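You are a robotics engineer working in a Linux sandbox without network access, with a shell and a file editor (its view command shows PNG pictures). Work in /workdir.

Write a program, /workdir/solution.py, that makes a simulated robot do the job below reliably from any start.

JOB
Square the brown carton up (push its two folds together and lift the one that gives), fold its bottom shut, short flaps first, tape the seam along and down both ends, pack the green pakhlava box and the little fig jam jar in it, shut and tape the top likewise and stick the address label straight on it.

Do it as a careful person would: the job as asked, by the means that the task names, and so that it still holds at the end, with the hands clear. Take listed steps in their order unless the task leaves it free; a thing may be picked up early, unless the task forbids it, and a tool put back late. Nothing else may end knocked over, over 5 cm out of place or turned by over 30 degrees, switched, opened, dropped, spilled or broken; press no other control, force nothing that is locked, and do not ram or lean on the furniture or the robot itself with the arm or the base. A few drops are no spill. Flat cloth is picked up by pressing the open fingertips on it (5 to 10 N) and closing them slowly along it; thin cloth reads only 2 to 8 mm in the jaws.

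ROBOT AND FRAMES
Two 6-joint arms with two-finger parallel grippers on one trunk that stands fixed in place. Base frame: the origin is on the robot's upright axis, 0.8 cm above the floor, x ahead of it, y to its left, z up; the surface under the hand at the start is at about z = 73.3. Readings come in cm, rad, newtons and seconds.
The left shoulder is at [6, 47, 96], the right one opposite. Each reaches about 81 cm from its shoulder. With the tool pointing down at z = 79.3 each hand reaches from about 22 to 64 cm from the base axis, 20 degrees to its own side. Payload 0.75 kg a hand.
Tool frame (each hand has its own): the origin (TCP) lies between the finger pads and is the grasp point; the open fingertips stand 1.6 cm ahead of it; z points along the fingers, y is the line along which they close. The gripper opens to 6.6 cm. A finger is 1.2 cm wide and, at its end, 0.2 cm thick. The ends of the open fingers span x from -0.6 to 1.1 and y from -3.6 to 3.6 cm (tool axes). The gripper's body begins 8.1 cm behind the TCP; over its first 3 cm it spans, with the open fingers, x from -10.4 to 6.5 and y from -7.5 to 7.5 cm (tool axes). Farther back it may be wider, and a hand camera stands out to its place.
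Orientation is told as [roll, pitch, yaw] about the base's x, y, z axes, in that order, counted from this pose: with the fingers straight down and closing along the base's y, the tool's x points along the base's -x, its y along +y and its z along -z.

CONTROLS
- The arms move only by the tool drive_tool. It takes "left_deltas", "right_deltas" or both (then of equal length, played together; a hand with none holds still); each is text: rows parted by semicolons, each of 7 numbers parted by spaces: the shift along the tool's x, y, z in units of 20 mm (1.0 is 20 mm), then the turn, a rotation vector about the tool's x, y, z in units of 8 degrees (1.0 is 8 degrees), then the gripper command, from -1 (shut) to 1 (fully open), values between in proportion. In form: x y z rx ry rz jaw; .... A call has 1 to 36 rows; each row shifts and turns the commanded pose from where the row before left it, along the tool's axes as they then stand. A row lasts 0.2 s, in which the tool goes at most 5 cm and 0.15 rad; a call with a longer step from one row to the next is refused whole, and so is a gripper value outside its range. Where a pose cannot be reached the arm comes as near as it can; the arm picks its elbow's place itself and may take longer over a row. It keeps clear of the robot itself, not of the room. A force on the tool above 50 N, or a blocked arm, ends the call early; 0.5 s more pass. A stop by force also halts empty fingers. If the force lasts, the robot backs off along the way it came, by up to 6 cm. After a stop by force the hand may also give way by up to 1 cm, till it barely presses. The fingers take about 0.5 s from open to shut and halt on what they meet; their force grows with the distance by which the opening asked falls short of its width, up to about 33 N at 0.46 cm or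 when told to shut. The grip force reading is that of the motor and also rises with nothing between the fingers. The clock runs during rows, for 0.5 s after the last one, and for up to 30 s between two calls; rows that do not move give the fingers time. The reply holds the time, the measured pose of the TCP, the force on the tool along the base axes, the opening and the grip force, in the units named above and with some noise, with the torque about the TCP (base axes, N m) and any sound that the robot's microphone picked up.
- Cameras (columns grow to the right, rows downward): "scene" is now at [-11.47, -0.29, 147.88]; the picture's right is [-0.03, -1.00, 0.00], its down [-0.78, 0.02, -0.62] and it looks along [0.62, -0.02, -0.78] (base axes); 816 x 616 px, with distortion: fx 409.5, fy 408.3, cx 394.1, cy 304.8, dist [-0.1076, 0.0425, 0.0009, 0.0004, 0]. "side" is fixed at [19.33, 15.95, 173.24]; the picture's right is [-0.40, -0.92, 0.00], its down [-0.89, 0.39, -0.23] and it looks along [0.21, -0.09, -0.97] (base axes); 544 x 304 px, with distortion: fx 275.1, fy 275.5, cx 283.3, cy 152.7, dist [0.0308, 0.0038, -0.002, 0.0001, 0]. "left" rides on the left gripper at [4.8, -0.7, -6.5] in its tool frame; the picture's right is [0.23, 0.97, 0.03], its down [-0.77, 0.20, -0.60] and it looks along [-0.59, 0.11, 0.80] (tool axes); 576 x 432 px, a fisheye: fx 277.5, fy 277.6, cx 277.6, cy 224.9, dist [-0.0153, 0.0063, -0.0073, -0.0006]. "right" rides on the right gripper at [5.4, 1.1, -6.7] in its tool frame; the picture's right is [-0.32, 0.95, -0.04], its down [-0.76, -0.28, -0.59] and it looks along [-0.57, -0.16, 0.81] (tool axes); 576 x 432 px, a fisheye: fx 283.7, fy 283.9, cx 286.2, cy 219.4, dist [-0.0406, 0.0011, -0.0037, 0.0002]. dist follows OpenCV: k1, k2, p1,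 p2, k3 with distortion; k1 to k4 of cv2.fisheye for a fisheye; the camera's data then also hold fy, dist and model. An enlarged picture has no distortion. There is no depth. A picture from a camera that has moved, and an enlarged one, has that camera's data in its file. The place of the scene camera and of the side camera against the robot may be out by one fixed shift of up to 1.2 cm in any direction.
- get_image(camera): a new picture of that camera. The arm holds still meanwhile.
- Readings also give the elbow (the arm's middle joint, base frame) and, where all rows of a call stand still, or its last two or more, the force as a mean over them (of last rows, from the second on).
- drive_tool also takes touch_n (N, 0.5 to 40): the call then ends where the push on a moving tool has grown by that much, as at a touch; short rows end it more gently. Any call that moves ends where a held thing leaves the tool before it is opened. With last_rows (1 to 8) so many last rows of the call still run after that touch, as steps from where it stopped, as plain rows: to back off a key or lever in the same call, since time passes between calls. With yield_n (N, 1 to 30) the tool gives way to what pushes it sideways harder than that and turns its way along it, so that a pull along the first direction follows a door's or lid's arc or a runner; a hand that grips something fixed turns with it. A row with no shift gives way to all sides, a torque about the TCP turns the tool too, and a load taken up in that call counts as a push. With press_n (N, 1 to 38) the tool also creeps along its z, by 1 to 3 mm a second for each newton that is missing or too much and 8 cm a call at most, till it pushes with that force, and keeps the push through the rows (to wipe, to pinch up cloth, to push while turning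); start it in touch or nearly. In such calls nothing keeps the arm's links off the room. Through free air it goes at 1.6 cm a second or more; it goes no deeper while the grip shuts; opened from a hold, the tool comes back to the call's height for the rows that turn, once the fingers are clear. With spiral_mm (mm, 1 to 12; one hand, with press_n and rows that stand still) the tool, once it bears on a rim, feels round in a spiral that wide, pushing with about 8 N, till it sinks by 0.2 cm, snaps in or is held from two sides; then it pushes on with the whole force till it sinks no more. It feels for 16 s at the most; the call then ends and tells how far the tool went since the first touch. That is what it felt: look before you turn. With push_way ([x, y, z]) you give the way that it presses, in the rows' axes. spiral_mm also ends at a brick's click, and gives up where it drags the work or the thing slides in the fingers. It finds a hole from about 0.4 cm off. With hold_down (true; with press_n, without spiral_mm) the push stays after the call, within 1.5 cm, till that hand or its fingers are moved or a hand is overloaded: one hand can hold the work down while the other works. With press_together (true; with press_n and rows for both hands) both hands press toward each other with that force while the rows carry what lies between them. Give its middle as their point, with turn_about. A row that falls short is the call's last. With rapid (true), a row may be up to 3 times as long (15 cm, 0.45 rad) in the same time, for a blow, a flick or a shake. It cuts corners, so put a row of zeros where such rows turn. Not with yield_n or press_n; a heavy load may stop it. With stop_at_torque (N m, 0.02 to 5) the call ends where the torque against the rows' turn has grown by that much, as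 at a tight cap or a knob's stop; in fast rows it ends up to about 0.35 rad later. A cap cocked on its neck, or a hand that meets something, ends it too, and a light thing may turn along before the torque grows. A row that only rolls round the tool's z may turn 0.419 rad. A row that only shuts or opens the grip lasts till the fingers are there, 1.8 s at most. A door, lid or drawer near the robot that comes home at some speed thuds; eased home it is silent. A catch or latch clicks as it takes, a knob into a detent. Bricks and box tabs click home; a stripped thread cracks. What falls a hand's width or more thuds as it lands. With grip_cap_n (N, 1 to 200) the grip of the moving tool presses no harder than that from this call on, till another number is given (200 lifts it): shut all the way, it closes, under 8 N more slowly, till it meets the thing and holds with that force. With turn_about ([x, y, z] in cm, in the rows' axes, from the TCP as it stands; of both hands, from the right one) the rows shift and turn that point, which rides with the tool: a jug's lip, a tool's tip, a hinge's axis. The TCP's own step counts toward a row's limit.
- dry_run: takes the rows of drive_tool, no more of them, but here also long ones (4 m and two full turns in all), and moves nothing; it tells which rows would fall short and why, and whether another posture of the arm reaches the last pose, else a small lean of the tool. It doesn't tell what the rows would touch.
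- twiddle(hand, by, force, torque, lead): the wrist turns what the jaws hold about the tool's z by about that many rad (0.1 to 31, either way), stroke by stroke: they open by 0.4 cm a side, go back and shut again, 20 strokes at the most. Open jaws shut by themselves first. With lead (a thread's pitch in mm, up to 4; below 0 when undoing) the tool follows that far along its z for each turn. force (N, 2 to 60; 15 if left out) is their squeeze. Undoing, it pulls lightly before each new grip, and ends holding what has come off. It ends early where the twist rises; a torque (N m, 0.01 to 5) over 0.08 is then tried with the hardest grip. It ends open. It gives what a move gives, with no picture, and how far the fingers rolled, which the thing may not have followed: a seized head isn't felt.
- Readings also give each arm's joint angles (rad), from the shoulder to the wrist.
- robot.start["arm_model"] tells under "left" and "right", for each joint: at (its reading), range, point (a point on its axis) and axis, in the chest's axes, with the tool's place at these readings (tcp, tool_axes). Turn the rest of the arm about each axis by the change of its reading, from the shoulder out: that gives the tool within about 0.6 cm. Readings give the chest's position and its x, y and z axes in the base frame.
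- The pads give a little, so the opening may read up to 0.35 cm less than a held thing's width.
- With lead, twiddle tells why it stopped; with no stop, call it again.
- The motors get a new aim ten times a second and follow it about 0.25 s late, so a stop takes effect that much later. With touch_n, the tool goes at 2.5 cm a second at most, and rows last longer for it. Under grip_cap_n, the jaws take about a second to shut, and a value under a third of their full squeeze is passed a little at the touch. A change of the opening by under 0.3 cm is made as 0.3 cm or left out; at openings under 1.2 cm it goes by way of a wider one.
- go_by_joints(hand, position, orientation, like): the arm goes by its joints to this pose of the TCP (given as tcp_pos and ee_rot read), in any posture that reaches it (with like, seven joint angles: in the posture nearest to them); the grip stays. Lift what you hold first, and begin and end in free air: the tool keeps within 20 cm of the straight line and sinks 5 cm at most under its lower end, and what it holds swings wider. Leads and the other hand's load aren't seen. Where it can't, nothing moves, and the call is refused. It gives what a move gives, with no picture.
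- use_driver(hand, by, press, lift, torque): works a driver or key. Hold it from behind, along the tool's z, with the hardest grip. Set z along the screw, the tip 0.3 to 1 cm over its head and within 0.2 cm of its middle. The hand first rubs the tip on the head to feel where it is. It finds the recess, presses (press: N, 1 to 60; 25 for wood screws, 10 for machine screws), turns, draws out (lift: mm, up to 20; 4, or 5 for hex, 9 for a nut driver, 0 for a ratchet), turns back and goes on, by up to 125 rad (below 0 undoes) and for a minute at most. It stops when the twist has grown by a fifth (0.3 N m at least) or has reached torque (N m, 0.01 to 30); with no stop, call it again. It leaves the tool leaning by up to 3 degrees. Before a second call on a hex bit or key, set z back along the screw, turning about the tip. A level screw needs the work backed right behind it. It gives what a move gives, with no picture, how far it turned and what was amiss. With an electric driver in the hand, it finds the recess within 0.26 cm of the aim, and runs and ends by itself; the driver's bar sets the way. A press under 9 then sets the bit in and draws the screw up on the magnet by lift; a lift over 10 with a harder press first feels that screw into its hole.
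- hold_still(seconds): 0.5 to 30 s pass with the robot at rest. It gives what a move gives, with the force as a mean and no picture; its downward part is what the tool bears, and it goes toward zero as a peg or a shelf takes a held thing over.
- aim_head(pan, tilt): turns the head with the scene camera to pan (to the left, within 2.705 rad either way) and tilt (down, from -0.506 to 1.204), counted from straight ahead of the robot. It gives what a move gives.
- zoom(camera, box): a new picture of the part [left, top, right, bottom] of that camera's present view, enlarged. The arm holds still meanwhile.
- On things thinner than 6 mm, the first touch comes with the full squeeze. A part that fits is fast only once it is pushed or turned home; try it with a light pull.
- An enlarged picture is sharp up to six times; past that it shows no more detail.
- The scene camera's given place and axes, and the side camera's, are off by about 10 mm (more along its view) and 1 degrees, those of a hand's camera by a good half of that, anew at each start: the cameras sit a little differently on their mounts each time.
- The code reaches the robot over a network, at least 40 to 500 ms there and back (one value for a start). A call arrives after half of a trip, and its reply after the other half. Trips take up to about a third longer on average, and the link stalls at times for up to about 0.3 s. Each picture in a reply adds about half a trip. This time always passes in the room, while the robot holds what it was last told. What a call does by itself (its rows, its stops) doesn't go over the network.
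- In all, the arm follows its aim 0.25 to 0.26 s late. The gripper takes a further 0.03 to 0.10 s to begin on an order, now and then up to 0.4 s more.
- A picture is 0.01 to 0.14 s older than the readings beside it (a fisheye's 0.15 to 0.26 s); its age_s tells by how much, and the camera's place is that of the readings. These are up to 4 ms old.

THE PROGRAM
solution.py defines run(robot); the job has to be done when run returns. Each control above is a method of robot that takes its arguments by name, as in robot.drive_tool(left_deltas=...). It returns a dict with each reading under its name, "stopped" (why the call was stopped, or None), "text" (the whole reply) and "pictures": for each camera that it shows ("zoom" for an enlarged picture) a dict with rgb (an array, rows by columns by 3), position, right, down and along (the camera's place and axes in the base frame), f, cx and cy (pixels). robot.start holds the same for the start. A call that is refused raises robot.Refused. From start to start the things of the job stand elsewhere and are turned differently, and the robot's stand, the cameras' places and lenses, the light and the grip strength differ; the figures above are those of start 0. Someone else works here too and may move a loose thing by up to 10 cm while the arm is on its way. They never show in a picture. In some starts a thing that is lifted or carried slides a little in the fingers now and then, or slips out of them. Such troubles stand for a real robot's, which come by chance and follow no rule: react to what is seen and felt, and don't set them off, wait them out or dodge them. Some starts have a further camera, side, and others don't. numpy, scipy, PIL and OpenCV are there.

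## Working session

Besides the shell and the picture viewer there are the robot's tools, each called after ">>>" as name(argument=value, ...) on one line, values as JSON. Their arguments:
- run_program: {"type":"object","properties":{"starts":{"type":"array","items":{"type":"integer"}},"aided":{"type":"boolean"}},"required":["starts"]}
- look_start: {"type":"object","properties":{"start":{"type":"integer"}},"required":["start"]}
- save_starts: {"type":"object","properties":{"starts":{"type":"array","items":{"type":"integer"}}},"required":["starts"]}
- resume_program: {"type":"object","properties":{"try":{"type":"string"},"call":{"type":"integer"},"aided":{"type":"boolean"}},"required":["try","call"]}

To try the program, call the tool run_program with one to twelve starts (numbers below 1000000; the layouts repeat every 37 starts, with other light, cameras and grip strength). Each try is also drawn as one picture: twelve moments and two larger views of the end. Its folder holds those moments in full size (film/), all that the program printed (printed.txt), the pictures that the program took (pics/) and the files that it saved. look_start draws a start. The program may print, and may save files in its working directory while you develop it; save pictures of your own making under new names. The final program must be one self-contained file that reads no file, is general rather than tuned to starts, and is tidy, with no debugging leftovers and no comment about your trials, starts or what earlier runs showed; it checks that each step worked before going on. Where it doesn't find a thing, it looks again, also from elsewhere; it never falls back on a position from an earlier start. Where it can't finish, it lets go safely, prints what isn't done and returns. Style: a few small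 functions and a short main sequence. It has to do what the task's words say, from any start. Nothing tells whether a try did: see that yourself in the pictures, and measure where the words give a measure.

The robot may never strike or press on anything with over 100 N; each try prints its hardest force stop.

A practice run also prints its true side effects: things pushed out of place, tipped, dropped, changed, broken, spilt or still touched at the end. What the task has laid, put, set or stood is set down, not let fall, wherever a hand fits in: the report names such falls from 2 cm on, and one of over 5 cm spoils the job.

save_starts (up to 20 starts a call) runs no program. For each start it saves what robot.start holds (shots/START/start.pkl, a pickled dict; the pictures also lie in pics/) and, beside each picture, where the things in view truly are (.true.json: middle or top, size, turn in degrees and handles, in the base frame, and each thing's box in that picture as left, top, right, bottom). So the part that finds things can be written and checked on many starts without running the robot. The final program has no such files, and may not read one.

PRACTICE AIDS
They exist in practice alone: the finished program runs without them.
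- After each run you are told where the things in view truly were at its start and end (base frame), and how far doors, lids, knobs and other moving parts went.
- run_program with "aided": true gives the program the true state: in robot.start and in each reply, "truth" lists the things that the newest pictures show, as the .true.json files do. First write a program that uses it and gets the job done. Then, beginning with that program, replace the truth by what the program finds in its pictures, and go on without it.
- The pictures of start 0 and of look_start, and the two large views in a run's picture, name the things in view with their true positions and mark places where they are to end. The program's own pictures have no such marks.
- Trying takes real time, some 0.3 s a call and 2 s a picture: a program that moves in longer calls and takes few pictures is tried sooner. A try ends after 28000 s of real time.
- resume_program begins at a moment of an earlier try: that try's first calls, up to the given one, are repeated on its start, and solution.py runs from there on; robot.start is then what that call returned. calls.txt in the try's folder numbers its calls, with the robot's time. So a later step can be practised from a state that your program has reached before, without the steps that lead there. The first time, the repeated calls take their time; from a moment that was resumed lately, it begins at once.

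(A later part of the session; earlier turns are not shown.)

```bash
cd /workdir && sed -n 1,420p src/e_steps.py
```

```text
# ------------------------------------------------------------------ where the hands go, in the things' own frames
# k is 1 for the left hand or the far side and -1 for the right hand or the near side.

DOWN = np.array([0, 0, -1])
AJAR = 3.5
SHOWN_POSES = [(20, 11, 106, 120, 5, 20), (18, 7, 112, 95, 45, 10), (25, 5, 107, 40, 0, 70), (31, 8, 93, 20, 0, 25),
               (41, 14, 89, 90, 30, 15), (39, 7, 89, 100, 50, 45), (32, 6, 89, 105, 55, 20), (27, 11, 91, 145, 65, 25)]
GUN_GRIP = aim(-3.2, -1.8, 1, 0, 75, 180)
LABEL_SEAT = spot(0, 2.6, CARD, -90)
SEATS = {BOX: shift(-3.5, 0, 2 * CARD), JAR: shift(7, 0, 2 * CARD)}


def inward(k, x, y, z, dip):
    return aim(x, y, z, 90 - 90 * k, dip)


def padded_tip(k, x, y, z, dip):
    """The lower fingertip of an open hand, which meets the work with its pad and so does not slip."""
    return aim(x, y, z, 90 - 90 * k, dip, -90 * k) @ shift(y=-k * AJAR / 2)


def above(poses, height):
    """The poses, led by one that much over the first."""
    poses = np.reshape(poses, (-1, 4, 4))
    return np.concatenate([shift(z=height) @ poses[:1], poses])


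def pair(frame, poses_of, jaw=None):
    return {hand: Way(frame @ poses_of(k), jaw) for hand, k in SIDES.items()}


def at_fold(k, x, z, dip=None):
    """The left hand meets its fold with the upper corner of its fingertips, the right one with a pad."""
    dip = 66 + 4 * k if dip is None else dip
    return aim(x, 0, z, 0, dip) @ shift(0.5) if k > 0 else padded_tip(k, x, 0, z, dip)


def at_end_wall(k, yaw, turned, gap=0):
    """Shut fingertips on an end wall; only a nearly level hand touches it with its pads."""
    return aim(-k * (END + gap), 0, 0, 90 - 90 * k - np.clip(yaw + 77, -17, 17), 11, k * (45 - turned))


def at_short_flap(k, angle):
    return padded_tip(k, k * (6 * sin(angle) - END), -1.5 * k, 6 * cos(angle) - 0.2, 52)


def at_long_flap(k, angle):
    return inward(k, -5.5 - k / 2, k * (SIDE + 0.2 - 5.8 * sin(angle)), 0.6 + 5.8 * cos(angle), 50)


def inside_long_flap(k, angle):
    return inward(k, -4.5, k * (SHORT / 2 - 0.2 - 5.8 * sin(angle)), 5.8 * cos(angle), 54)


def pinching_long_flap(k, angle, back=0):
    return shift(0, k * SHORT / 2) @ spin(X, k * np.asarray(angle)) @ aim(-7.8, k * CARD / 2, 4.8, 0, 22) @ shift(z=-np.asarray(back))


def on_short_flaps(y):
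    """The way of the open right hand down to where it has a finger on each short flap."""
    return shift([-0.5, -5.8, -5.8], y, [11.5, 4.8, -1]) @ spin(X, 11) @ aim(0, 0, 0, 180, 67, 90) @ shift(y=-3.6)


ON_SEAM, BESIDE_SEAM = aim(-7, 0, 0.6, 0, 44), aim(-7, 6.2, 0.7, -50, 40)
# The roller's way, from the rim: x, z, the gun's forward lean, and the push along x and z.
TAPE_START = [(17, 2, -15, 0, 0), (14.8, -4.1, -32, 0, 0), (12.6, -4.1, -32, -4, 0)]
TAPE_UP = [(12.6, -4.1, -32, -7, 0)] * 2 + [(12.6, -1.2, -32, -7, 0)]
TAPE_ON = [(12.6, -0.2, -32, -6.5, 0), (12.2, 1, -30, -5, -1), (10.5, 1.3, -24, -2, -8), (4, 1.3, -15, -2, -8)]
TAPE_ALONG = [(3, 1.3, -13, -2, -8), (-9.5, 1.3, 24, -2, -8), (-11, 0.3, 30, -2, -5), (-14.2, -0.3, 33, -1, -3),
              (-14, -1.7, 33, 0, 0), (-12.6, -1.7, 33, 4.5, -1)]
TAPE_DOWN = [(-12.6, -2, 33, 6, -1), (-12.6, -3.9, 33, 6, -1)]
TAPE_CUT = [(-12.6, -3.8, 14, 5, 0), (-12.6, -3.8, 6, 6, 0), (-12.6, -3.8, -2, 7, 0), (-22, -2, -15, 0, 0), (-25, 0, -28, 0, 0)]
TAPE_OFF = [(-15.5, -3, 0, 0, 0), (-15.5, 6, -20, 0, 0), (0, 8, -10, 0, 0)]


def gun_at(stations):
    x, z, lean = np.transpose(stations)[:3]
    return shift(x, 0, z) @ spin(X, 90) @ spin(Z, lean - 60) @ inv(ROLLER)


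def item_grip(name, size):
    return aim(0.3, 0, size[Z] - 1.7, 0, 87) if name == BOX else aim(0.5, 0, size[Z] - 1.7, 0, 63)


# ------------------------------------------------------------------ choosing among places


def room(hand, frames, poses, blocks=(), jaw=0):
    """For each frame, the least reach or clearance that the hand has to spare at the poses in it."""
    poses = frames[:, None] @ poses
    reach = postures(hand, poses)[1].max(0)
    return (np.minimum(reach, clearance(balls_at(poses, hand_balls(jaw)), blocks)) if blocks else reach).min(1)


def roomiest(*rooms):
    return np.exp(-np.array(rooms)).sum(0).argmin()


def tumbling(hand, frames):
    """For each of the carton's frames, the hand's lowest poses in turning it over."""
    return frames[:, None] @ shift(z=SIDE - 0.5) @ at_end_wall(SIDES[hand], yaw_of(frames)[:, None], *grid((0, 90), (0, 2.5)))


def tumbling_room(hand, frames, blocks):
    return room(hand, shift()[None], tumbling(hand, frames), [PLATFORM, *blocks])


def best_drift(job):
    """How far the carton should slide to the right as it opens, for both hands to get at it afterward."""
    drifts, blocks = np.arange(0, 13), job.blocks(*job.things)
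    tubes = job.flat @ shift(drifts - SHORT / 2)
    return drifts[roomiest(*(tumbling_room(hand, tubes, blocks) for hand in HANDS), 7 - drifts / 4,
                           room(LEFT, tubes, at_fold(1, -END, 1, np.array([70, 47])), blocks))]


def choose_spots(job):
    """Finds where the carton can stand so that both hands manage every step, and where to pack it."""
    x, y, yaw, nearer = grid(np.arange(34, 47, 1.5), np.arange(-24, -3, 2), np.arange(-68, -49, 3), np.arange(0, 15, 2))
    spots, items = spot(x, y, job.table, yaw), job.blocks(BOX, JAR, LABEL)
    packs = spots @ shift(-nearer)
    rooms = [place(inv(job.edge) @ spots)[:, X] - 7, place(inv(job.edge) @ packs)[:, X] - 3]
    for stance in (BOTTOM_UP, TOP_UP):
        rims = spots @ shift(z=MIDDLE_HEIGHT[stance] + WALL / 2)
        rooms += [room(LEFT, rims, [BESIDE_SEAM, shift(z=4) @ at_long_flap(1, 10), at_short_flap(1, 110)]),
                  room(RIGHT, rims, [shift(z=1) @ at_short_flap(-1, -20), at_long_flap(-1, 20)]) + 1,
                  room(RIGHT, rims, gun_at(TAPE_ALONG[3:]) @ GUN_GRIP) - 3, room(RIGHT, rims, gun_at(TAPE_DOWN) @ GUN_GRIP, [PLATFORM])]
    outline = np.array([(a * END, b * SIDE, 3, 0) for a, b in zip(*grid((-1, -0.5, 0.5, 1), (-1, -0.5, 0, 0.5, 1)))])
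    rooms += [tumbling_room(LEFT, spots, items), tumbling_room(RIGHT, spots, []),
              tumbling_room(RIGHT, spots, job.blocks(GUN)) + 3, clearance(balls_at(spots, outline), job.blocks(GUN)),
              clearance(balls_at(packs, outline), [PLATFORM, *items]), 7 - nearer / 3,
              room(LEFT, packs, [SEATS[name] @ item_grip(name, job.things[name].size) for name in (BOX, JAR)])]
    best = roomiest(*rooms)
    job.work_spot, job.pack_spot = spots[best], packs[best]


# ------------------------------------------------------------------ the steps


def rise(job, height, *hands, back=0):
    job.arms.glide({hand: Way(shift(z=height) @ job.arms[hand].at @ shift(z=-back)) for hand in hands or HANDS}, speed=10)


def close_in(job, name, ways_for):
    """Takes the hands to the start of their ways at a thing, following it if it has been moved meanwhile."""
    frame = find(job, name)
    for _ in range(4):
        ways = ways_for(frame)
        job.travel(ways)
        before, reached, frame = frame, [arm.joints for arm in job.arms.values()], find(job, name)
        change = difference(frame, before)
        if norm(change[:3]) < 1.2 and norm(change[3:]) < 6:
            if not np.allclose(reached, [arm.joints for arm in job.arms.values()]):
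                job.travel(ways)
            return {hand: way._replace(poses=frame @ inv(before) @ way.poses) for hand, way in ways.items()}
    raise Trouble(f"the {name} does not stay in its place")


def calibrate(job):
    """Finds from pictures of the fingertips how the camera truly sits and what the joints' readings are out by."""
    def unpack(errors):
        camera, *zeros = np.split(errors * np.array([1.5] * 6 + [1, 0.15, 0.15, 2.5, 2.5, 2.5] * 2), 3)
        return moved(np.eye(4), camera), dict(zip(HANDS, zeros))

    def misses(errors):
        mount, zeros = unpack(errors)
        pixels = np.ravel([project(picture._replace(frame=picture.frame @ mount), place(links(hand, joints + zeros[hand])[2] @ shift(*tip))) - pixel
                           for picture, hand, joints, tip, pixel in sightings])
        return np.concatenate([pixels / (16 + pixels ** 2) ** 0.25, errors])

    sightings = []
    for x, y, z, bearing, dip, roll in SHOWN_POSES:
        job.travel(pair(shift(0, 4 * job.failures - 10), lambda k: aim(x, k * y, z, -k * bearing, dip, k * roll), WIDE_OPEN))
        for hand, arm in job.arms.items():
            picture = look(job, place(arm.at), 14)
            sightings += [(picture, hand, arm.measured, *seen) for seen in see_fingertips(picture, arm)]
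    fit = least_squares(misses, np.zeros(18))
    if (abs(fit.fun[:-18]) < 2).sum() < 32:
        raise Trouble("the fingertips were not seen well enough")
    job.mount, zeros = unpack(fit.x)
    for hand, arm in job.arms.items():
        arm.zeros = zeros[hand]


def get_ready(job):
    job.arms.call("aim_head", pan=-0.1, tilt=0.9)
    job.lens = job.robot.get_image(camera="scene")["pictures"]["scene"]
    job.limits = [Block(shift(), (300, 300, job.table + 10)), Block(shift(90), (62, 300, 115))]
    job.park()
    calibrate(job)


def feel_table(job):
    """Lowers the left hand beside the flat carton until the table holds it up."""
    beside = job.carton @ at_fold(1, -FOLD - 2, 0.35)
    job.travel({LEFT: Way(above(beside, 8), 0)})
    for height in np.arange(2, -3, -0.6):
        job.arms.move(LEFT, shift(z=height) @ beside, push=6 * DOWN, speed=4)
        reached = place(job.arms[LEFT].at - beside)[Z]
        if reached > height:
            job.table += reached
            return rise(job, 8, LEFT)
    raise Trouble("the table is not to be felt")


def survey(job):
    """Finds the table and the things on it, and plans where to work."""
    job.park()
    find_table(job)
    job.carton = spot(45, -10, job.table, -80)
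    for name, y, yaw in ((BOX, 25, 0), (JAR, 25, 0), (LABEL, 25, -90), (GUN, -45, 0)):  # where to begin looking
        job.things[name] = Block(spot(45, y, job.table, yaw), np.array(SIZES[name]))
        find(job, name, 0.12)
    behind = shift(*place(find(job, CARTON))) @ shift(23, 12)
    job.limits = [Block(behind @ spin(Y, 35) @ shift(15), (30, 56, 34))]  # the leaflet leans there
    feel_table(job)
    job.park()
    for name in (CARTON, *SIZES):
        find(job, name, 0.08)
    choose_spots(job)


def square_up(job):
    """Pushes the flat carton's folds together and lifts the one that gives, past upright so that it stays square."""
    def contact(hand):
        return place(inv(flat) @ arms[hand].at @ (shift(-0.5) if hand == LEFT else shift(y=-arms[hand].opening / 2)))

    def ways_at(angles, forces):
        foot = floor[LEFT][X] + np.interp(angles, [62, 66], [0, drift])
        diagonal = np.column_stack([LONG + SHORT * cos(angles), np.zeros(len(angles)), SHORT * sin(angles)])
        push = diagonal @ flat[:3, :3].T * (forces / norm(diagonal, axis=1))[:, None]
        left = at_fold(1, foot, floor[LEFT][Z] + np.interp(angles, [60, 62, 90], [0, 0.6, 0.8]), np.interp(angles, [66, 90], [70, 47]))
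        right = at_fold(-1, foot + diagonal[:, X], floor[RIGHT][Z] + CARD + hover + diagonal[:, Z], np.interp(angles, [25, 60, 90, 135], [62, 50, 50, 62]))
        return {LEFT: Way(flat @ left, np.interp(angles, [60, 64], [0, 3]), push * (0.9, 0.9, 0) + np.outer(np.less(angles, 60), 5 * DOWN)),
                RIGHT: Way(flat @ shift(z=trim) @ right, AJAR, np.outer(np.interp(angles, [78, 88, 100, 135], [0, 16, 16, 6]), DOWN) - push)}

    def open_to(angles, forces, speed):
        arms.glide(ways_at(angles, forces), speed)
        return norm(contact(RIGHT) - contact(LEFT))

    arms, trim, hover = job.arms, 0, (0, 0.15, -0.15)[job.failures]
    find(job, CARTON)
    if job.angle > 76:
        return
    ways = close_in(job, CARTON, lambda _: {
        hand: Way(job.flat @ at_fold(k, -k * (FOLD + 1), [8, 1.2, 0.2 + 0.15 * k]), AJAR * (k < 0), np.outer([0, 0, 6], DOWN))
        for hand, k in SIDES.items()})
    arms.glide(ways, speed=4)
    flat, drift = job.flat, best_drift(job) + 1
    floor = {hand: contact(hand) for hand in HANDS}
    arms.move(RIGHT, flat @ at_fold(-1, [FOLD + 1, floor[LEFT][X] + 2 * FOLD], floor[RIGHT][Z] + 0.8 + hover), speed=3)
    if job.angle < 9:
        for force in (7, 15):
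            open_to([2, 2], [force - 4, force], 3)
            trim -= 0.7 * (place(arms[RIGHT].at - arms[RIGHT].pose)[Z] + trim)
        squeezed, opened = open_to([7], [15], 1.5), open_to([15, 25], [15, 15], 3)
        if not 0.35 < squeezed - opened < 1.8 or opened < 34.5:
            open_to([2], [8], 6)
            raise Trouble("the carton did not open")
    else:
        open_to([min(job.angle, 55) - 2] * 2, [0, np.interp(job.angle, [25, 50], [14, 5])], 4)
    angles = np.array([angle for angle in (30, 37, 45, 52, 60, 62, 66, 78, 89) if angle > min(job.angle, 55)])
    open_to(angles, np.interp(angles, [30, 37, 45, 62], [12, 8, 6, 3]), 6)
    job.carton, job.angle = flat @ shift(contact(LEFT)[X] + END), 90
    arms.move(LEFT, job.carton @ at_fold(1, [-END - 1, -END - 8], [1, 19], 47), speed=16)
    arms.glide({RIGHT: ways_at([100, 112, 124, 135], [2, 1, 0, 0])[RIGHT]}, speed=6)
    arms.wait(15)
    arms.move(RIGHT, ways_at([124, 112, 100, 90], 0)[RIGHT].poses, speed=4)
    rise(job, 0, RIGHT, back=5)
    find(job, CARTON)
    if job.angle <= 76:
        raise Trouble("the carton did not stay square")


def tumble(job, quarters):
    """Lifts the carton by its end walls, turns it over by a quarter, or not at all, and sets it down on the work spot."""
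    def clamp(frames, turned, gap, force):
        return {hand: Way(frames @ shift(0, -k * skew * sin(turned), -k * skew * cos(turned))
                          @ at_end_wall(k, yaw_of(frames), turned + rolled[hand], gap), 0, k * force * frames[..., :3, X])
                for hand, k in SIDES.items()}

    def best_roll(hand):
        rolls, ends = np.arange(0, 46, 15), np.array([job.carton @ shift(*before), goal])
        poses = ends @ at_end_wall(SIDES[hand], yaw_of(ends), rolls[:, None] + turned[[0, -1]], 2.5)
        return rolls[roomiest(room(hand, shift()[None], poses, [PLATFORM, *job.blocks(*job.things)]), 3 - rolls / 30)]

    arms = job.arms
    skew, offset = (0.6, 0) if job.stance == BOTTOM_NEAR else (0, 2.45)  # a skew grip keeps an open tube square
    before, after = (place(shift(z=MIDDLE_HEIGHT[stance]) @ spin(X, -90 * stance) @ shift(z=offset))
                     for stance in (job.stance, job.stance + quarters))
    parts = np.linspace(0, 1, 7)
    turned, goal = 90 * quarters * parts, job.work_spot @ shift(z=after[Z] - 1)
    rolled = {hand: best_roll(hand) for hand in HANDS}
    close_in(job, CARTON, lambda carton: clamp(carton @ shift(*before) @ shift(z=[5, 5, 5]), turned[::3], 3, 0))
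    start = job.carton @ shift(*before)
    arms.glide(clamp(start, 0, 2, 0), speed=10)
    arms.glide(clamp(start @ shift(z=[0, 0]), 0, np.array([0.3, 0]), np.array([[0], [10]])), speed=4)
    swing = np.array([moved(start, part * difference(goal, start)) for part in parts])
    place(swing)[:, Z] = job.table + before[Z] * cos(turned) + after[Z] * sin(turned) + 2
    arms.glide(clamp(swing, turned, 0, 10), speed=5)
    arms.glide(clamp(goal, turned[-1], 0, 10), speed=4)
    arms.glide(clamp(goal @ shift(z=[0.3, 6]), turned[-1], np.array([2, 3]), 0), speed=7)
    job.carton, job.stance = job.work_spot @ shift(0, -after[Y]), job.stance + quarters


def turn_to(job, stance):
    if job.failures:
        find_stance(job, stance - 1, stance)
    if job.stance != stance:
        tumble(job, 1)
        find_stance(job, stance - 1, stance)
    if job.stance != stance:
        raise Trouble("the carton did not turn over")


def fetch_back(job):
    """Carries the carton back to the work spot if it has been moved off it."""
    offset = difference(find(job, CARTON), job.work_spot)
    if norm(offset[:3]) > 5.5 or norm(offset[3:]) > 16:
        tumble(job, 0)


def fold_short_flaps(job):
    """Both hands push at once, so that the carton stays put, and a little off the middle, which keeps it square."""
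    arms = job.arms
    fetch_back(job)
    close_in(job, CARTON, lambda _: pair(job.rim, lambda k: above(at_short_flap(k, np.array([-25, 50, 110])), 4), AJAR))
    rim = job.rim
    arms.glide(pair(rim, lambda k: [shift(z=1) @ at_short_flap(k, -20), at_short_flap(k, -5)]))
    arms.insist(pair(rim, lambda k: at_short_flap(k, np.array([12, 30, 50, 70, 90, 112, 112]))))
    arms.wait(6)
    arms.glide(pair(rim, lambda k: [at_short_flap(k, 85), at_short_flap(k, 50), shift(-3 * k, 0, 7) @ at_short_flap(k, 45)]))
    confirm_flaps(job, SHORT_FLAPS, 70)


def crease_long_flap(job, k):
    """The left hand turns a long flap in by its edge; for the first, the right hand holds the short flaps down."""
    def to_flap(_):
        ways = {LEFT: Way(job.rim @ pinching_long_flap(k, [rest, rest, 35, 75], [6, 0, 0, 0]), 5)}
        return {RIGHT: Way(job.rim @ on_short_flaps(np.interp(rest, [-15, 0], [0, 1.2])), WIDE_OPEN), **ways} if k > 0 else ways

    def let_go(angle):
        arms.move(LEFT, rim @ pinching_long_flap(k, angle, [0, 0, 0, 7]), [0, 2, 2, 2])

    arms, index = job.arms, 2 if k > 0 else 3
    rest = job.upper_flaps[index]
    if job.failures and k > 0:
        fold_short_flaps(job)
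    ways, rim = close_in(job, CARTON, to_flap), job.rim
    if k > 0:
        arms.glide({RIGHT: ways[RIGHT]}, speed=7)
    arms.move(LEFT, ways[LEFT].poses[:2])
    arms.grip(LEFT, 0)
    arms.move(LEFT, rim @ pinching_long_flap(k, np.linspace(rest, 35, 6)), speed=4)
    jammed = norm(difference(arms[LEFT].pose, arms[LEFT].at)[3:]) > 4
    if jammed:
        let_go(rest)
    if k > 0:
        arms.move(RIGHT, ways[RIGHT].poses[1::-1])
    if jammed:
        raise Trouble("a long flap jammed on the short ones")
    arms.move(LEFT, rim @ pinching_long_flap(k, [45, 55, 65, 75]), speed=4)
    arms.wait(4)
    arms.move(LEFT, rim @ pinching_long_flap(k, 60))
    let_go(45)
    job.angle, job.upper_flaps[SHORT_FLAPS] = 90, 88
    confirm_flaps(job, index, 40)


def shut_long_flaps(job):
    """Presses both long flaps flat at once."""
    arms = job.arms
    close_in(job, CARTON, lambda _: pair(job.rim, lambda k: above(at_long_flap(k, np.array([15, 90])), 3), 0))
    rim = job.rim
    arms.glide(pair(rim, lambda k: at_long_flap(k, 20)))
    arms.insist(pair(rim, lambda k: at_long_flap(k, np.array([45, 60, 75, 88, 88]))))
    arms.wait(6)
    gap = max(place(arm.at - rim)[Z] for arm in arms.values())
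    arms.glide(pair(rim, lambda k: [at_long_flap(k, 55), inward(k, -5.5 - 2.5 * k, 3 * k, 8, 50)]), speed=7)
    job.upper_flaps[LONG_FLAPS] = 52
    arms.move(RIGHT, rim @ inward(-1, END + 3, 0, 12, 50), speed=17)
    if gap > 2.5:
        raise Trouble("the long flaps did not go flat")


def take_gun(job):
    arms = job.arms
    if not arms[RIGHT].load.name:
        ways = close_in(job, GUN, lambda gun: {RIGHT: Way(gun @ GUN_GRIP @ shift(z=[-9, 0]), 5.5)})
        job.gun_home = job.gun_home or job.things[GUN]
        arms.glide(ways, speed=7)
        if not 1.5 < arms.grip(RIGHT, 0) < 3:
            raise Trouble("the fingers missed the tape gun's handle")
        arms[RIGHT].load = Load(GUN, job.things.pop(GUN), GUN_GRIP, 0.55, GUN_BALLS, ROLLER)
        job.travel({RIGHT: Way(moved(arms[RIGHT].pose, [0, 0, 19, 0, -55, 0]))})  # held flat, it would droop in the fingers


def set_down(job, hand, frame):
    """Puts what the hand holds back on the table."""
    arms, load = job.arms, job.arms[hand].load
    poses = above(shift(z=0.2) @ frame @ (GUN_GRIP if load.name == GUN else load.grip), 10)
    job.travel({hand: Way(poses)})
    arms.move(hand, poses)
    arms[hand].load, job.things[load.name] = NO_LOAD, load.thing._replace(frame=frame)
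    arms.grip(hand, min(arms[hand].opening + 2.8, WIDE_OPEN))
    rise(job, 0, hand, back=10)


def lay_gun(job, frame):
    take_gun(job)
    set_down(job, RIGHT, frame)
    offset = difference(find(job, GUN), frame)
    if norm(offset[:3]) > 3 or norm(offset[3:]) > 18:
        raise Trouble("the tape gun did not come to lie in its place")


def make_room(job):
    """Lays the tape gun aside if it is in the right hand's way."""
    def spare(aside):
        return clearance(balls, [part._replace(frame=shift(y=-aside) @ gun @ part.frame) for part in GUN_PARTS]).min()
```

```bash
cd /workdir && sed -n 420,660p src/e_steps.py
```

```text
    gun = job.things.get(GUN, job.gun_home).frame
    poses = [*job.carton @ at_fold(-1, [FOLD + 1.5, FOLD - 2], 0), *tumbling(RIGHT, job.work_spot[None])[0]]
    balls = balls_at(np.array(poses), hand_balls(AJAR))
    if spare(0) < 1:
        lay_gun(job, shift(y=-next((aside for aside in range(2, 15) if spare(aside) > 1.8), 15)) @ gun)


def lay_tape(job):
    """Up the right end wall, along the seam and down the left end wall, where the blade cuts it."""
    def roll(stations, speed=4):
        push = np.array(stations)[:, 3:] @ seam[:3, [X, Z]].T
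        arms.glide({RIGHT: Way(seam @ gun_at(stations) @ arm.load.grip, push=push),
                    LEFT: Way([arms[LEFT].pose] * len(push), push=18 * DOWN - push * (0.5, 0.5, 0))}, speed)
        snaps.append("snap" in arms.report)
        return place(inv(seam) @ arm.at @ arm.nose)[[X, Z]] - stations[-1][:2]  # how far off the carton keeps the roller

    def to_seam(_):
        return {RIGHT: Way(job.rim @ gun_at(TAPE_START + TAPE_ON + TAPE_ALONG) @ arm.load.grip),
                LEFT: Way(job.rim @ above(ON_SEAM, 7), WIDE_OPEN)}

    arms, arm, snaps = job.arms, job.arms[RIGHT], []
    close_in(job, CARTON, to_seam)
    find_gun_in_hand(job)
    job.travel(to_seam(job.carton))
    arms.move(LEFT, job.rim @ above(ON_SEAM, 6), push=np.outer([0, 18], DOWN), speed=6)
    seam = job.rim
    seam = seam @ shift(0.7 * roll(TAPE_START, 3)[0])
    seam = seam @ shift(roll(TAPE_UP, 3)[0])
    seam = seam @ shift(z=roll(TAPE_ON)[1])
    arms.move(LEFT, job.rim @ [shift(-3, 0, 5) @ ON_SEAM, shift(z=4) @ BESIDE_SEAM, BESIDE_SEAM], [5, 0, 0], np.outer([0, 0, 18], DOWN))
    job.upper_flaps[:] = 90
    roll(TAPE_ALONG)
    roll(TAPE_DOWN, 1.5)
    in_one_piece = not any(snaps[2:])
    for station in TAPE_CUT:
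        roll([station])
        if snaps[-1]:
            break
    roll(TAPE_OFF, 6)
    rise(job, 4, LEFT, back=5)
    return in_one_piece


def tape_seam(job):
    if not job.arms[RIGHT].load.name:
        fetch_back(job)
    take_gun(job)
    in_one_piece = lay_tape(job)
    attempt(job, lay_gun, (job.gun_home if job.stance == TOP_UP else job.arms[RIGHT].load.thing).frame)
    check_tape(job)
    if not in_one_piece:
        raise Trouble("the tape tore on the way")


def spread_long_flaps(job):
    """Bends the long top flaps outward to make way for the hand."""
    arms = job.arms
    arms.glide(close_in(job, CARTON, lambda _: pair(job.rim, lambda k: above(inside_long_flap(k, 20), 6), 0)))
    arms.insist(pair(job.rim, lambda k: inside_long_flap(k, np.array([-10, -20, -30, -38]))))
    arms.wait(4)
    arms.glide(pair(job.rim, lambda k: above(inside_long_flap(k, 0), 6)[::-1]))
    job.upper_flaps[LONG_FLAPS] = -17
    job.park()


def slide_to(job, goal):
    """Pushes the carton along its length with the open fingers of one hand, which also turn it as wanted."""
    distance = place(inv(find(job, CARTON)) @ goal)[X]
    if abs(distance) > 1.5:
        hand, other = HANDS if distance > 0 else HANDS[::-1]
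        k = SIDES[hand]
        poses = inward(k, -k * (END + np.array([3.4, 1.9, 0.4, 3.4])), 0, [14, 7, 7, 14], 46)
        job.park(other)
        close_in(job, CARTON, lambda carton: {hand: Way(carton @ poses, WIDE_OPEN)})
        end = goal @ shift(y=place(inv(goal) @ job.carton)[Y])
        job.arms.move(hand, np.array([job.carton, job.carton, end, end]) @ poses, speed=6)
        job.carton = end


def take_item(job, name):
    """One finger goes down beside the thing and feels up to it; then the hand rights itself and the other passes it."""
    def to_item(frame):
        width, grip = job.things[name].size[Y], item_grip(name, job.things[name].size)
        turn, side = grid((0, 180) if name == BOX else np.arange(0, 360, 15), (-1, 1))
        finger = shift(y=side * WIDE_OPEN / 2)[:, None]
        gaps, tilts = np.array([1.2, 1.2, 0, 0, (WIDE_OPEN - width) / 2]), np.array([22, 22, 22, 0, 0])
        pivots = shift(0, side[:, None] * (width / 2 + gaps), place(grip)[Z] + np.array([3.7, 0, 0, 0, 0]))
        poses = frame @ spin(Z, turn)[:, None] @ pivots @ spin(X, -side[:, None] * tilts) @ shift(z=-place(grip)[Z]) @ inv(finger) @ grip
        others = [PLATFORM, *BODY, *job.blocks(CARTON, *set(job.things) - {name})]
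        twist = abs(postures(LEFT, poses[:, -1])[0][0][:, [3, 5]]).sum(1)
        best = roomiest(*(room(LEFT, poses[:, i], shift(), others, WIDE_OPEN) for i in range(5)), 4 - twist / 40)
        return {LEFT: Way(poses[best], WIDE_OPEN)}

    arms = job.arms
    arms.glide(close_in(job, name, to_item), speed=5)
    size = job.things[name].size
    if abs(arms.grip(LEFT, 0, 6 if name == BOX else 20) - size[Y]) > 0.9:
        raise Trouble(f"the fingers missed the {name}")
    balls = np.array([(x * (size[X] - size[Y]) / 2, 0, size[Z] / 2, 3.3) for x in (-1, 0, 1)])
    arms[LEFT].load = Load(name, job.things.pop(name), item_grip(name, size), 0.15, balls)
    rise(job, 9, LEFT)


def put_in(job, name):
    arms, thing = job.arms, job.arms[LEFT].load.thing
    lead = np.array([1, 1, 0.8, 0, 0]) * (2 if name == BOX else -1.5)
    poses = shift(lead, 0, [21, 14, 8, 4.5, 0]) @ SEATS[name] @ spin(Y, [-16, -11, -5, 0, 0]) @ item_grip(name, thing.size)
    ways = close_in(job, CARTON, lambda carton: {LEFT: Way(carton @ poses)})
    arms.glide(ways, speed=6)
    arms[LEFT].load, job.things[name] = NO_LOAD, thing
    arms.grip(LEFT, WIDE_OPEN)
    arms.move(LEFT, ways[LEFT].poses[::-1])


def pack(job, name):
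    if not job.arms[LEFT].load.name and not (job.failures and is_packed(job, name)):
        take_item(job, name)
    if job.arms[LEFT].load.name:
        put_in(job, name)
    if not is_packed(job, name):
        raise Trouble(f"the {name} does not show in the carton")
    del job.things[name]


def take_label(job):
    """Pinches the label where it overhangs its feeder and draws it off."""
    def to_label(label):
        grips = aim(-2.2, -4.4, 0, np.arange(30, 61, 5), 22, -90)
        best = roomiest(room(LEFT, label @ grips, shift(z=[0, -4]), [PLATFORM, *BODY, *job.blocks(CARTON)], 3),
                        room(LEFT, label @ drawn[1] @ grips, shift(), BODY),
                        room(LEFT, job.rim @ LABEL_SEAT @ grips, shift()), np.linspace(5, 3, len(grips)))
        back = shift(*-4 * grips[best, :2, Z])
        return {LEFT: Way(label @ above([back, shift()], 5) @ grips[best], 3)}

    arms, drawn = job.arms, shift(0, [-2.5, -5, -3], [0.8, 5, 14])
    ways = close_in(job, LABEL, to_label)
    label = job.things[LABEL]
    grip = inv(label.frame) @ ways[LEFT].poses[-1]
    arms.glide(ways, speed=6)
    arms.grip(LEFT, 0)
    arms[LEFT].load = Load(LABEL, label, grip, 0, np.array([(0, 0, 0, 4), (0, 3, -1, 4)]))
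    arms.move(LEFT, label.frame @ drawn @ grip, speed=5)


def stick_label(job):
    """The left hand lays the label on; the right one presses it down at both ends."""
    arms, presser = job.arms, aim([2.5, 2.5, 2.5, -3.5, -3.5], 3, [5, 0.6, 3, 3, 0.6], 130, 65)
    if not arms[LEFT].load.name:
        take_label(job)
    seated = LABEL_SEAT @ arms[LEFT].load.grip
    close_in(job, CARTON, lambda _: {LEFT: Way(job.rim @ above(seated, 10)), RIGHT: Way(job.rim @ shift(13, 0, 4) @ presser[0], 3)})
    arms.move(LEFT, job.rim @ shift(z=[6, 0.4]) @ seated, speed=3)
    arms.move(RIGHT, job.rim @ presser[:2], push=np.outer([0, 6], DOWN))
    arms[LEFT].load = NO_LOAD
    arms.move(LEFT, job.rim @ shift(z=0.9) @ seated @ shift(z=[0, 0, 0, 0, -7]), 1.3, speed=3)
    arms.move(RIGHT, job.rim @ presser[2:], push=np.outer([0, 0, 6], DOWN), speed=5)
    rise(job, 6, back=3)
    job.park()
    check_label(job, LABEL_SEAT)


# ------------------------------------------------------------------ the job


def back_off(job):
    """After a mishap: takes note of what has slipped out, and frees the hands from the work."""
    for hand, arm in job.arms.items():
        if arm.load.mass and arm.opening < 1:
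            job.things[arm.load.name], arm.load = arm.load.thing, NO_LOAD
        if not arm.load.name and arm.opening > arm.jaw + 0.15:
            with suppress(Trouble):
                job.arms.grip(hand, min(arm.opening + 2, WIDE_OPEN))
    for hand in HANDS:
        with suppress(Trouble):
            rise(job, 5, hand, back=5)


def attempt(job, step, *arguments):
    """Does the step, and again where it goes wrong."""
    troubles = []
    for job.failures in range(3):
        try:
            return step(job, *arguments)
        except (Trouble, job.robot.Refused) as trouble:
            troubles.append(trouble)
            back_off(job)
    raise Trouble(troubles[0])


def give_up(job):
    """Puts back what the hands hold and takes them clear."""
    for hand, arm in job.arms.items():
        with suppress(Trouble, job.robot.Refused):
            if arm.load.name:
                set_down(job, hand, arm.load.thing.frame)
            job.park(hand)


def shutting(end):
    return [(f"fold the {end}'s short flaps", fold_short_flaps),
            (f"crease the {end}'s far flap", crease_long_flap, 1),
            (f"crease the {end}'s near flap", crease_long_flap, -1),
            (f"press the {end} shut", shut_long_flaps),
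            (f"tape the {end}", tape_seam)]


STEPS = [("match the camera to the arms", get_ready),
         ("find the things", survey),
         ("make room for the right hand", make_room),
         ("square the carton up", square_up),
         ("stand it bottom up", turn_to, BOTTOM_UP),
         *shutting("bottom"),
         ("lay it on its side", turn_to, TOP_NEAR),
         ("stand it upright", turn_to, TOP_UP),
         ("slide it toward the goods", lambda job: slide_to(job, job.pack_spot)),
         ("open it wide", spread_long_flaps),
         (f"pack the {BOX}", pack, BOX),
         (f"pack the {JAR}", pack, JAR),
         ("slide it back", lambda job: slide_to(job, job.work_spot)),
         *shutting("top"),
         ("stick the label on", stick_label)]


def run(robot):
    job = Job(robot)
    for done, (_, *step) in enumerate(STEPS):
        try:
            attempt(job, *step)
        except Trouble as trouble:
            give_up(job)
            print(f"Stopped: {trouble}. Not done: {'; '.join(name for name, *_ in STEPS[done:])}.")
            return
    print("The carton is packed, taped at both ends and labelled.")
```

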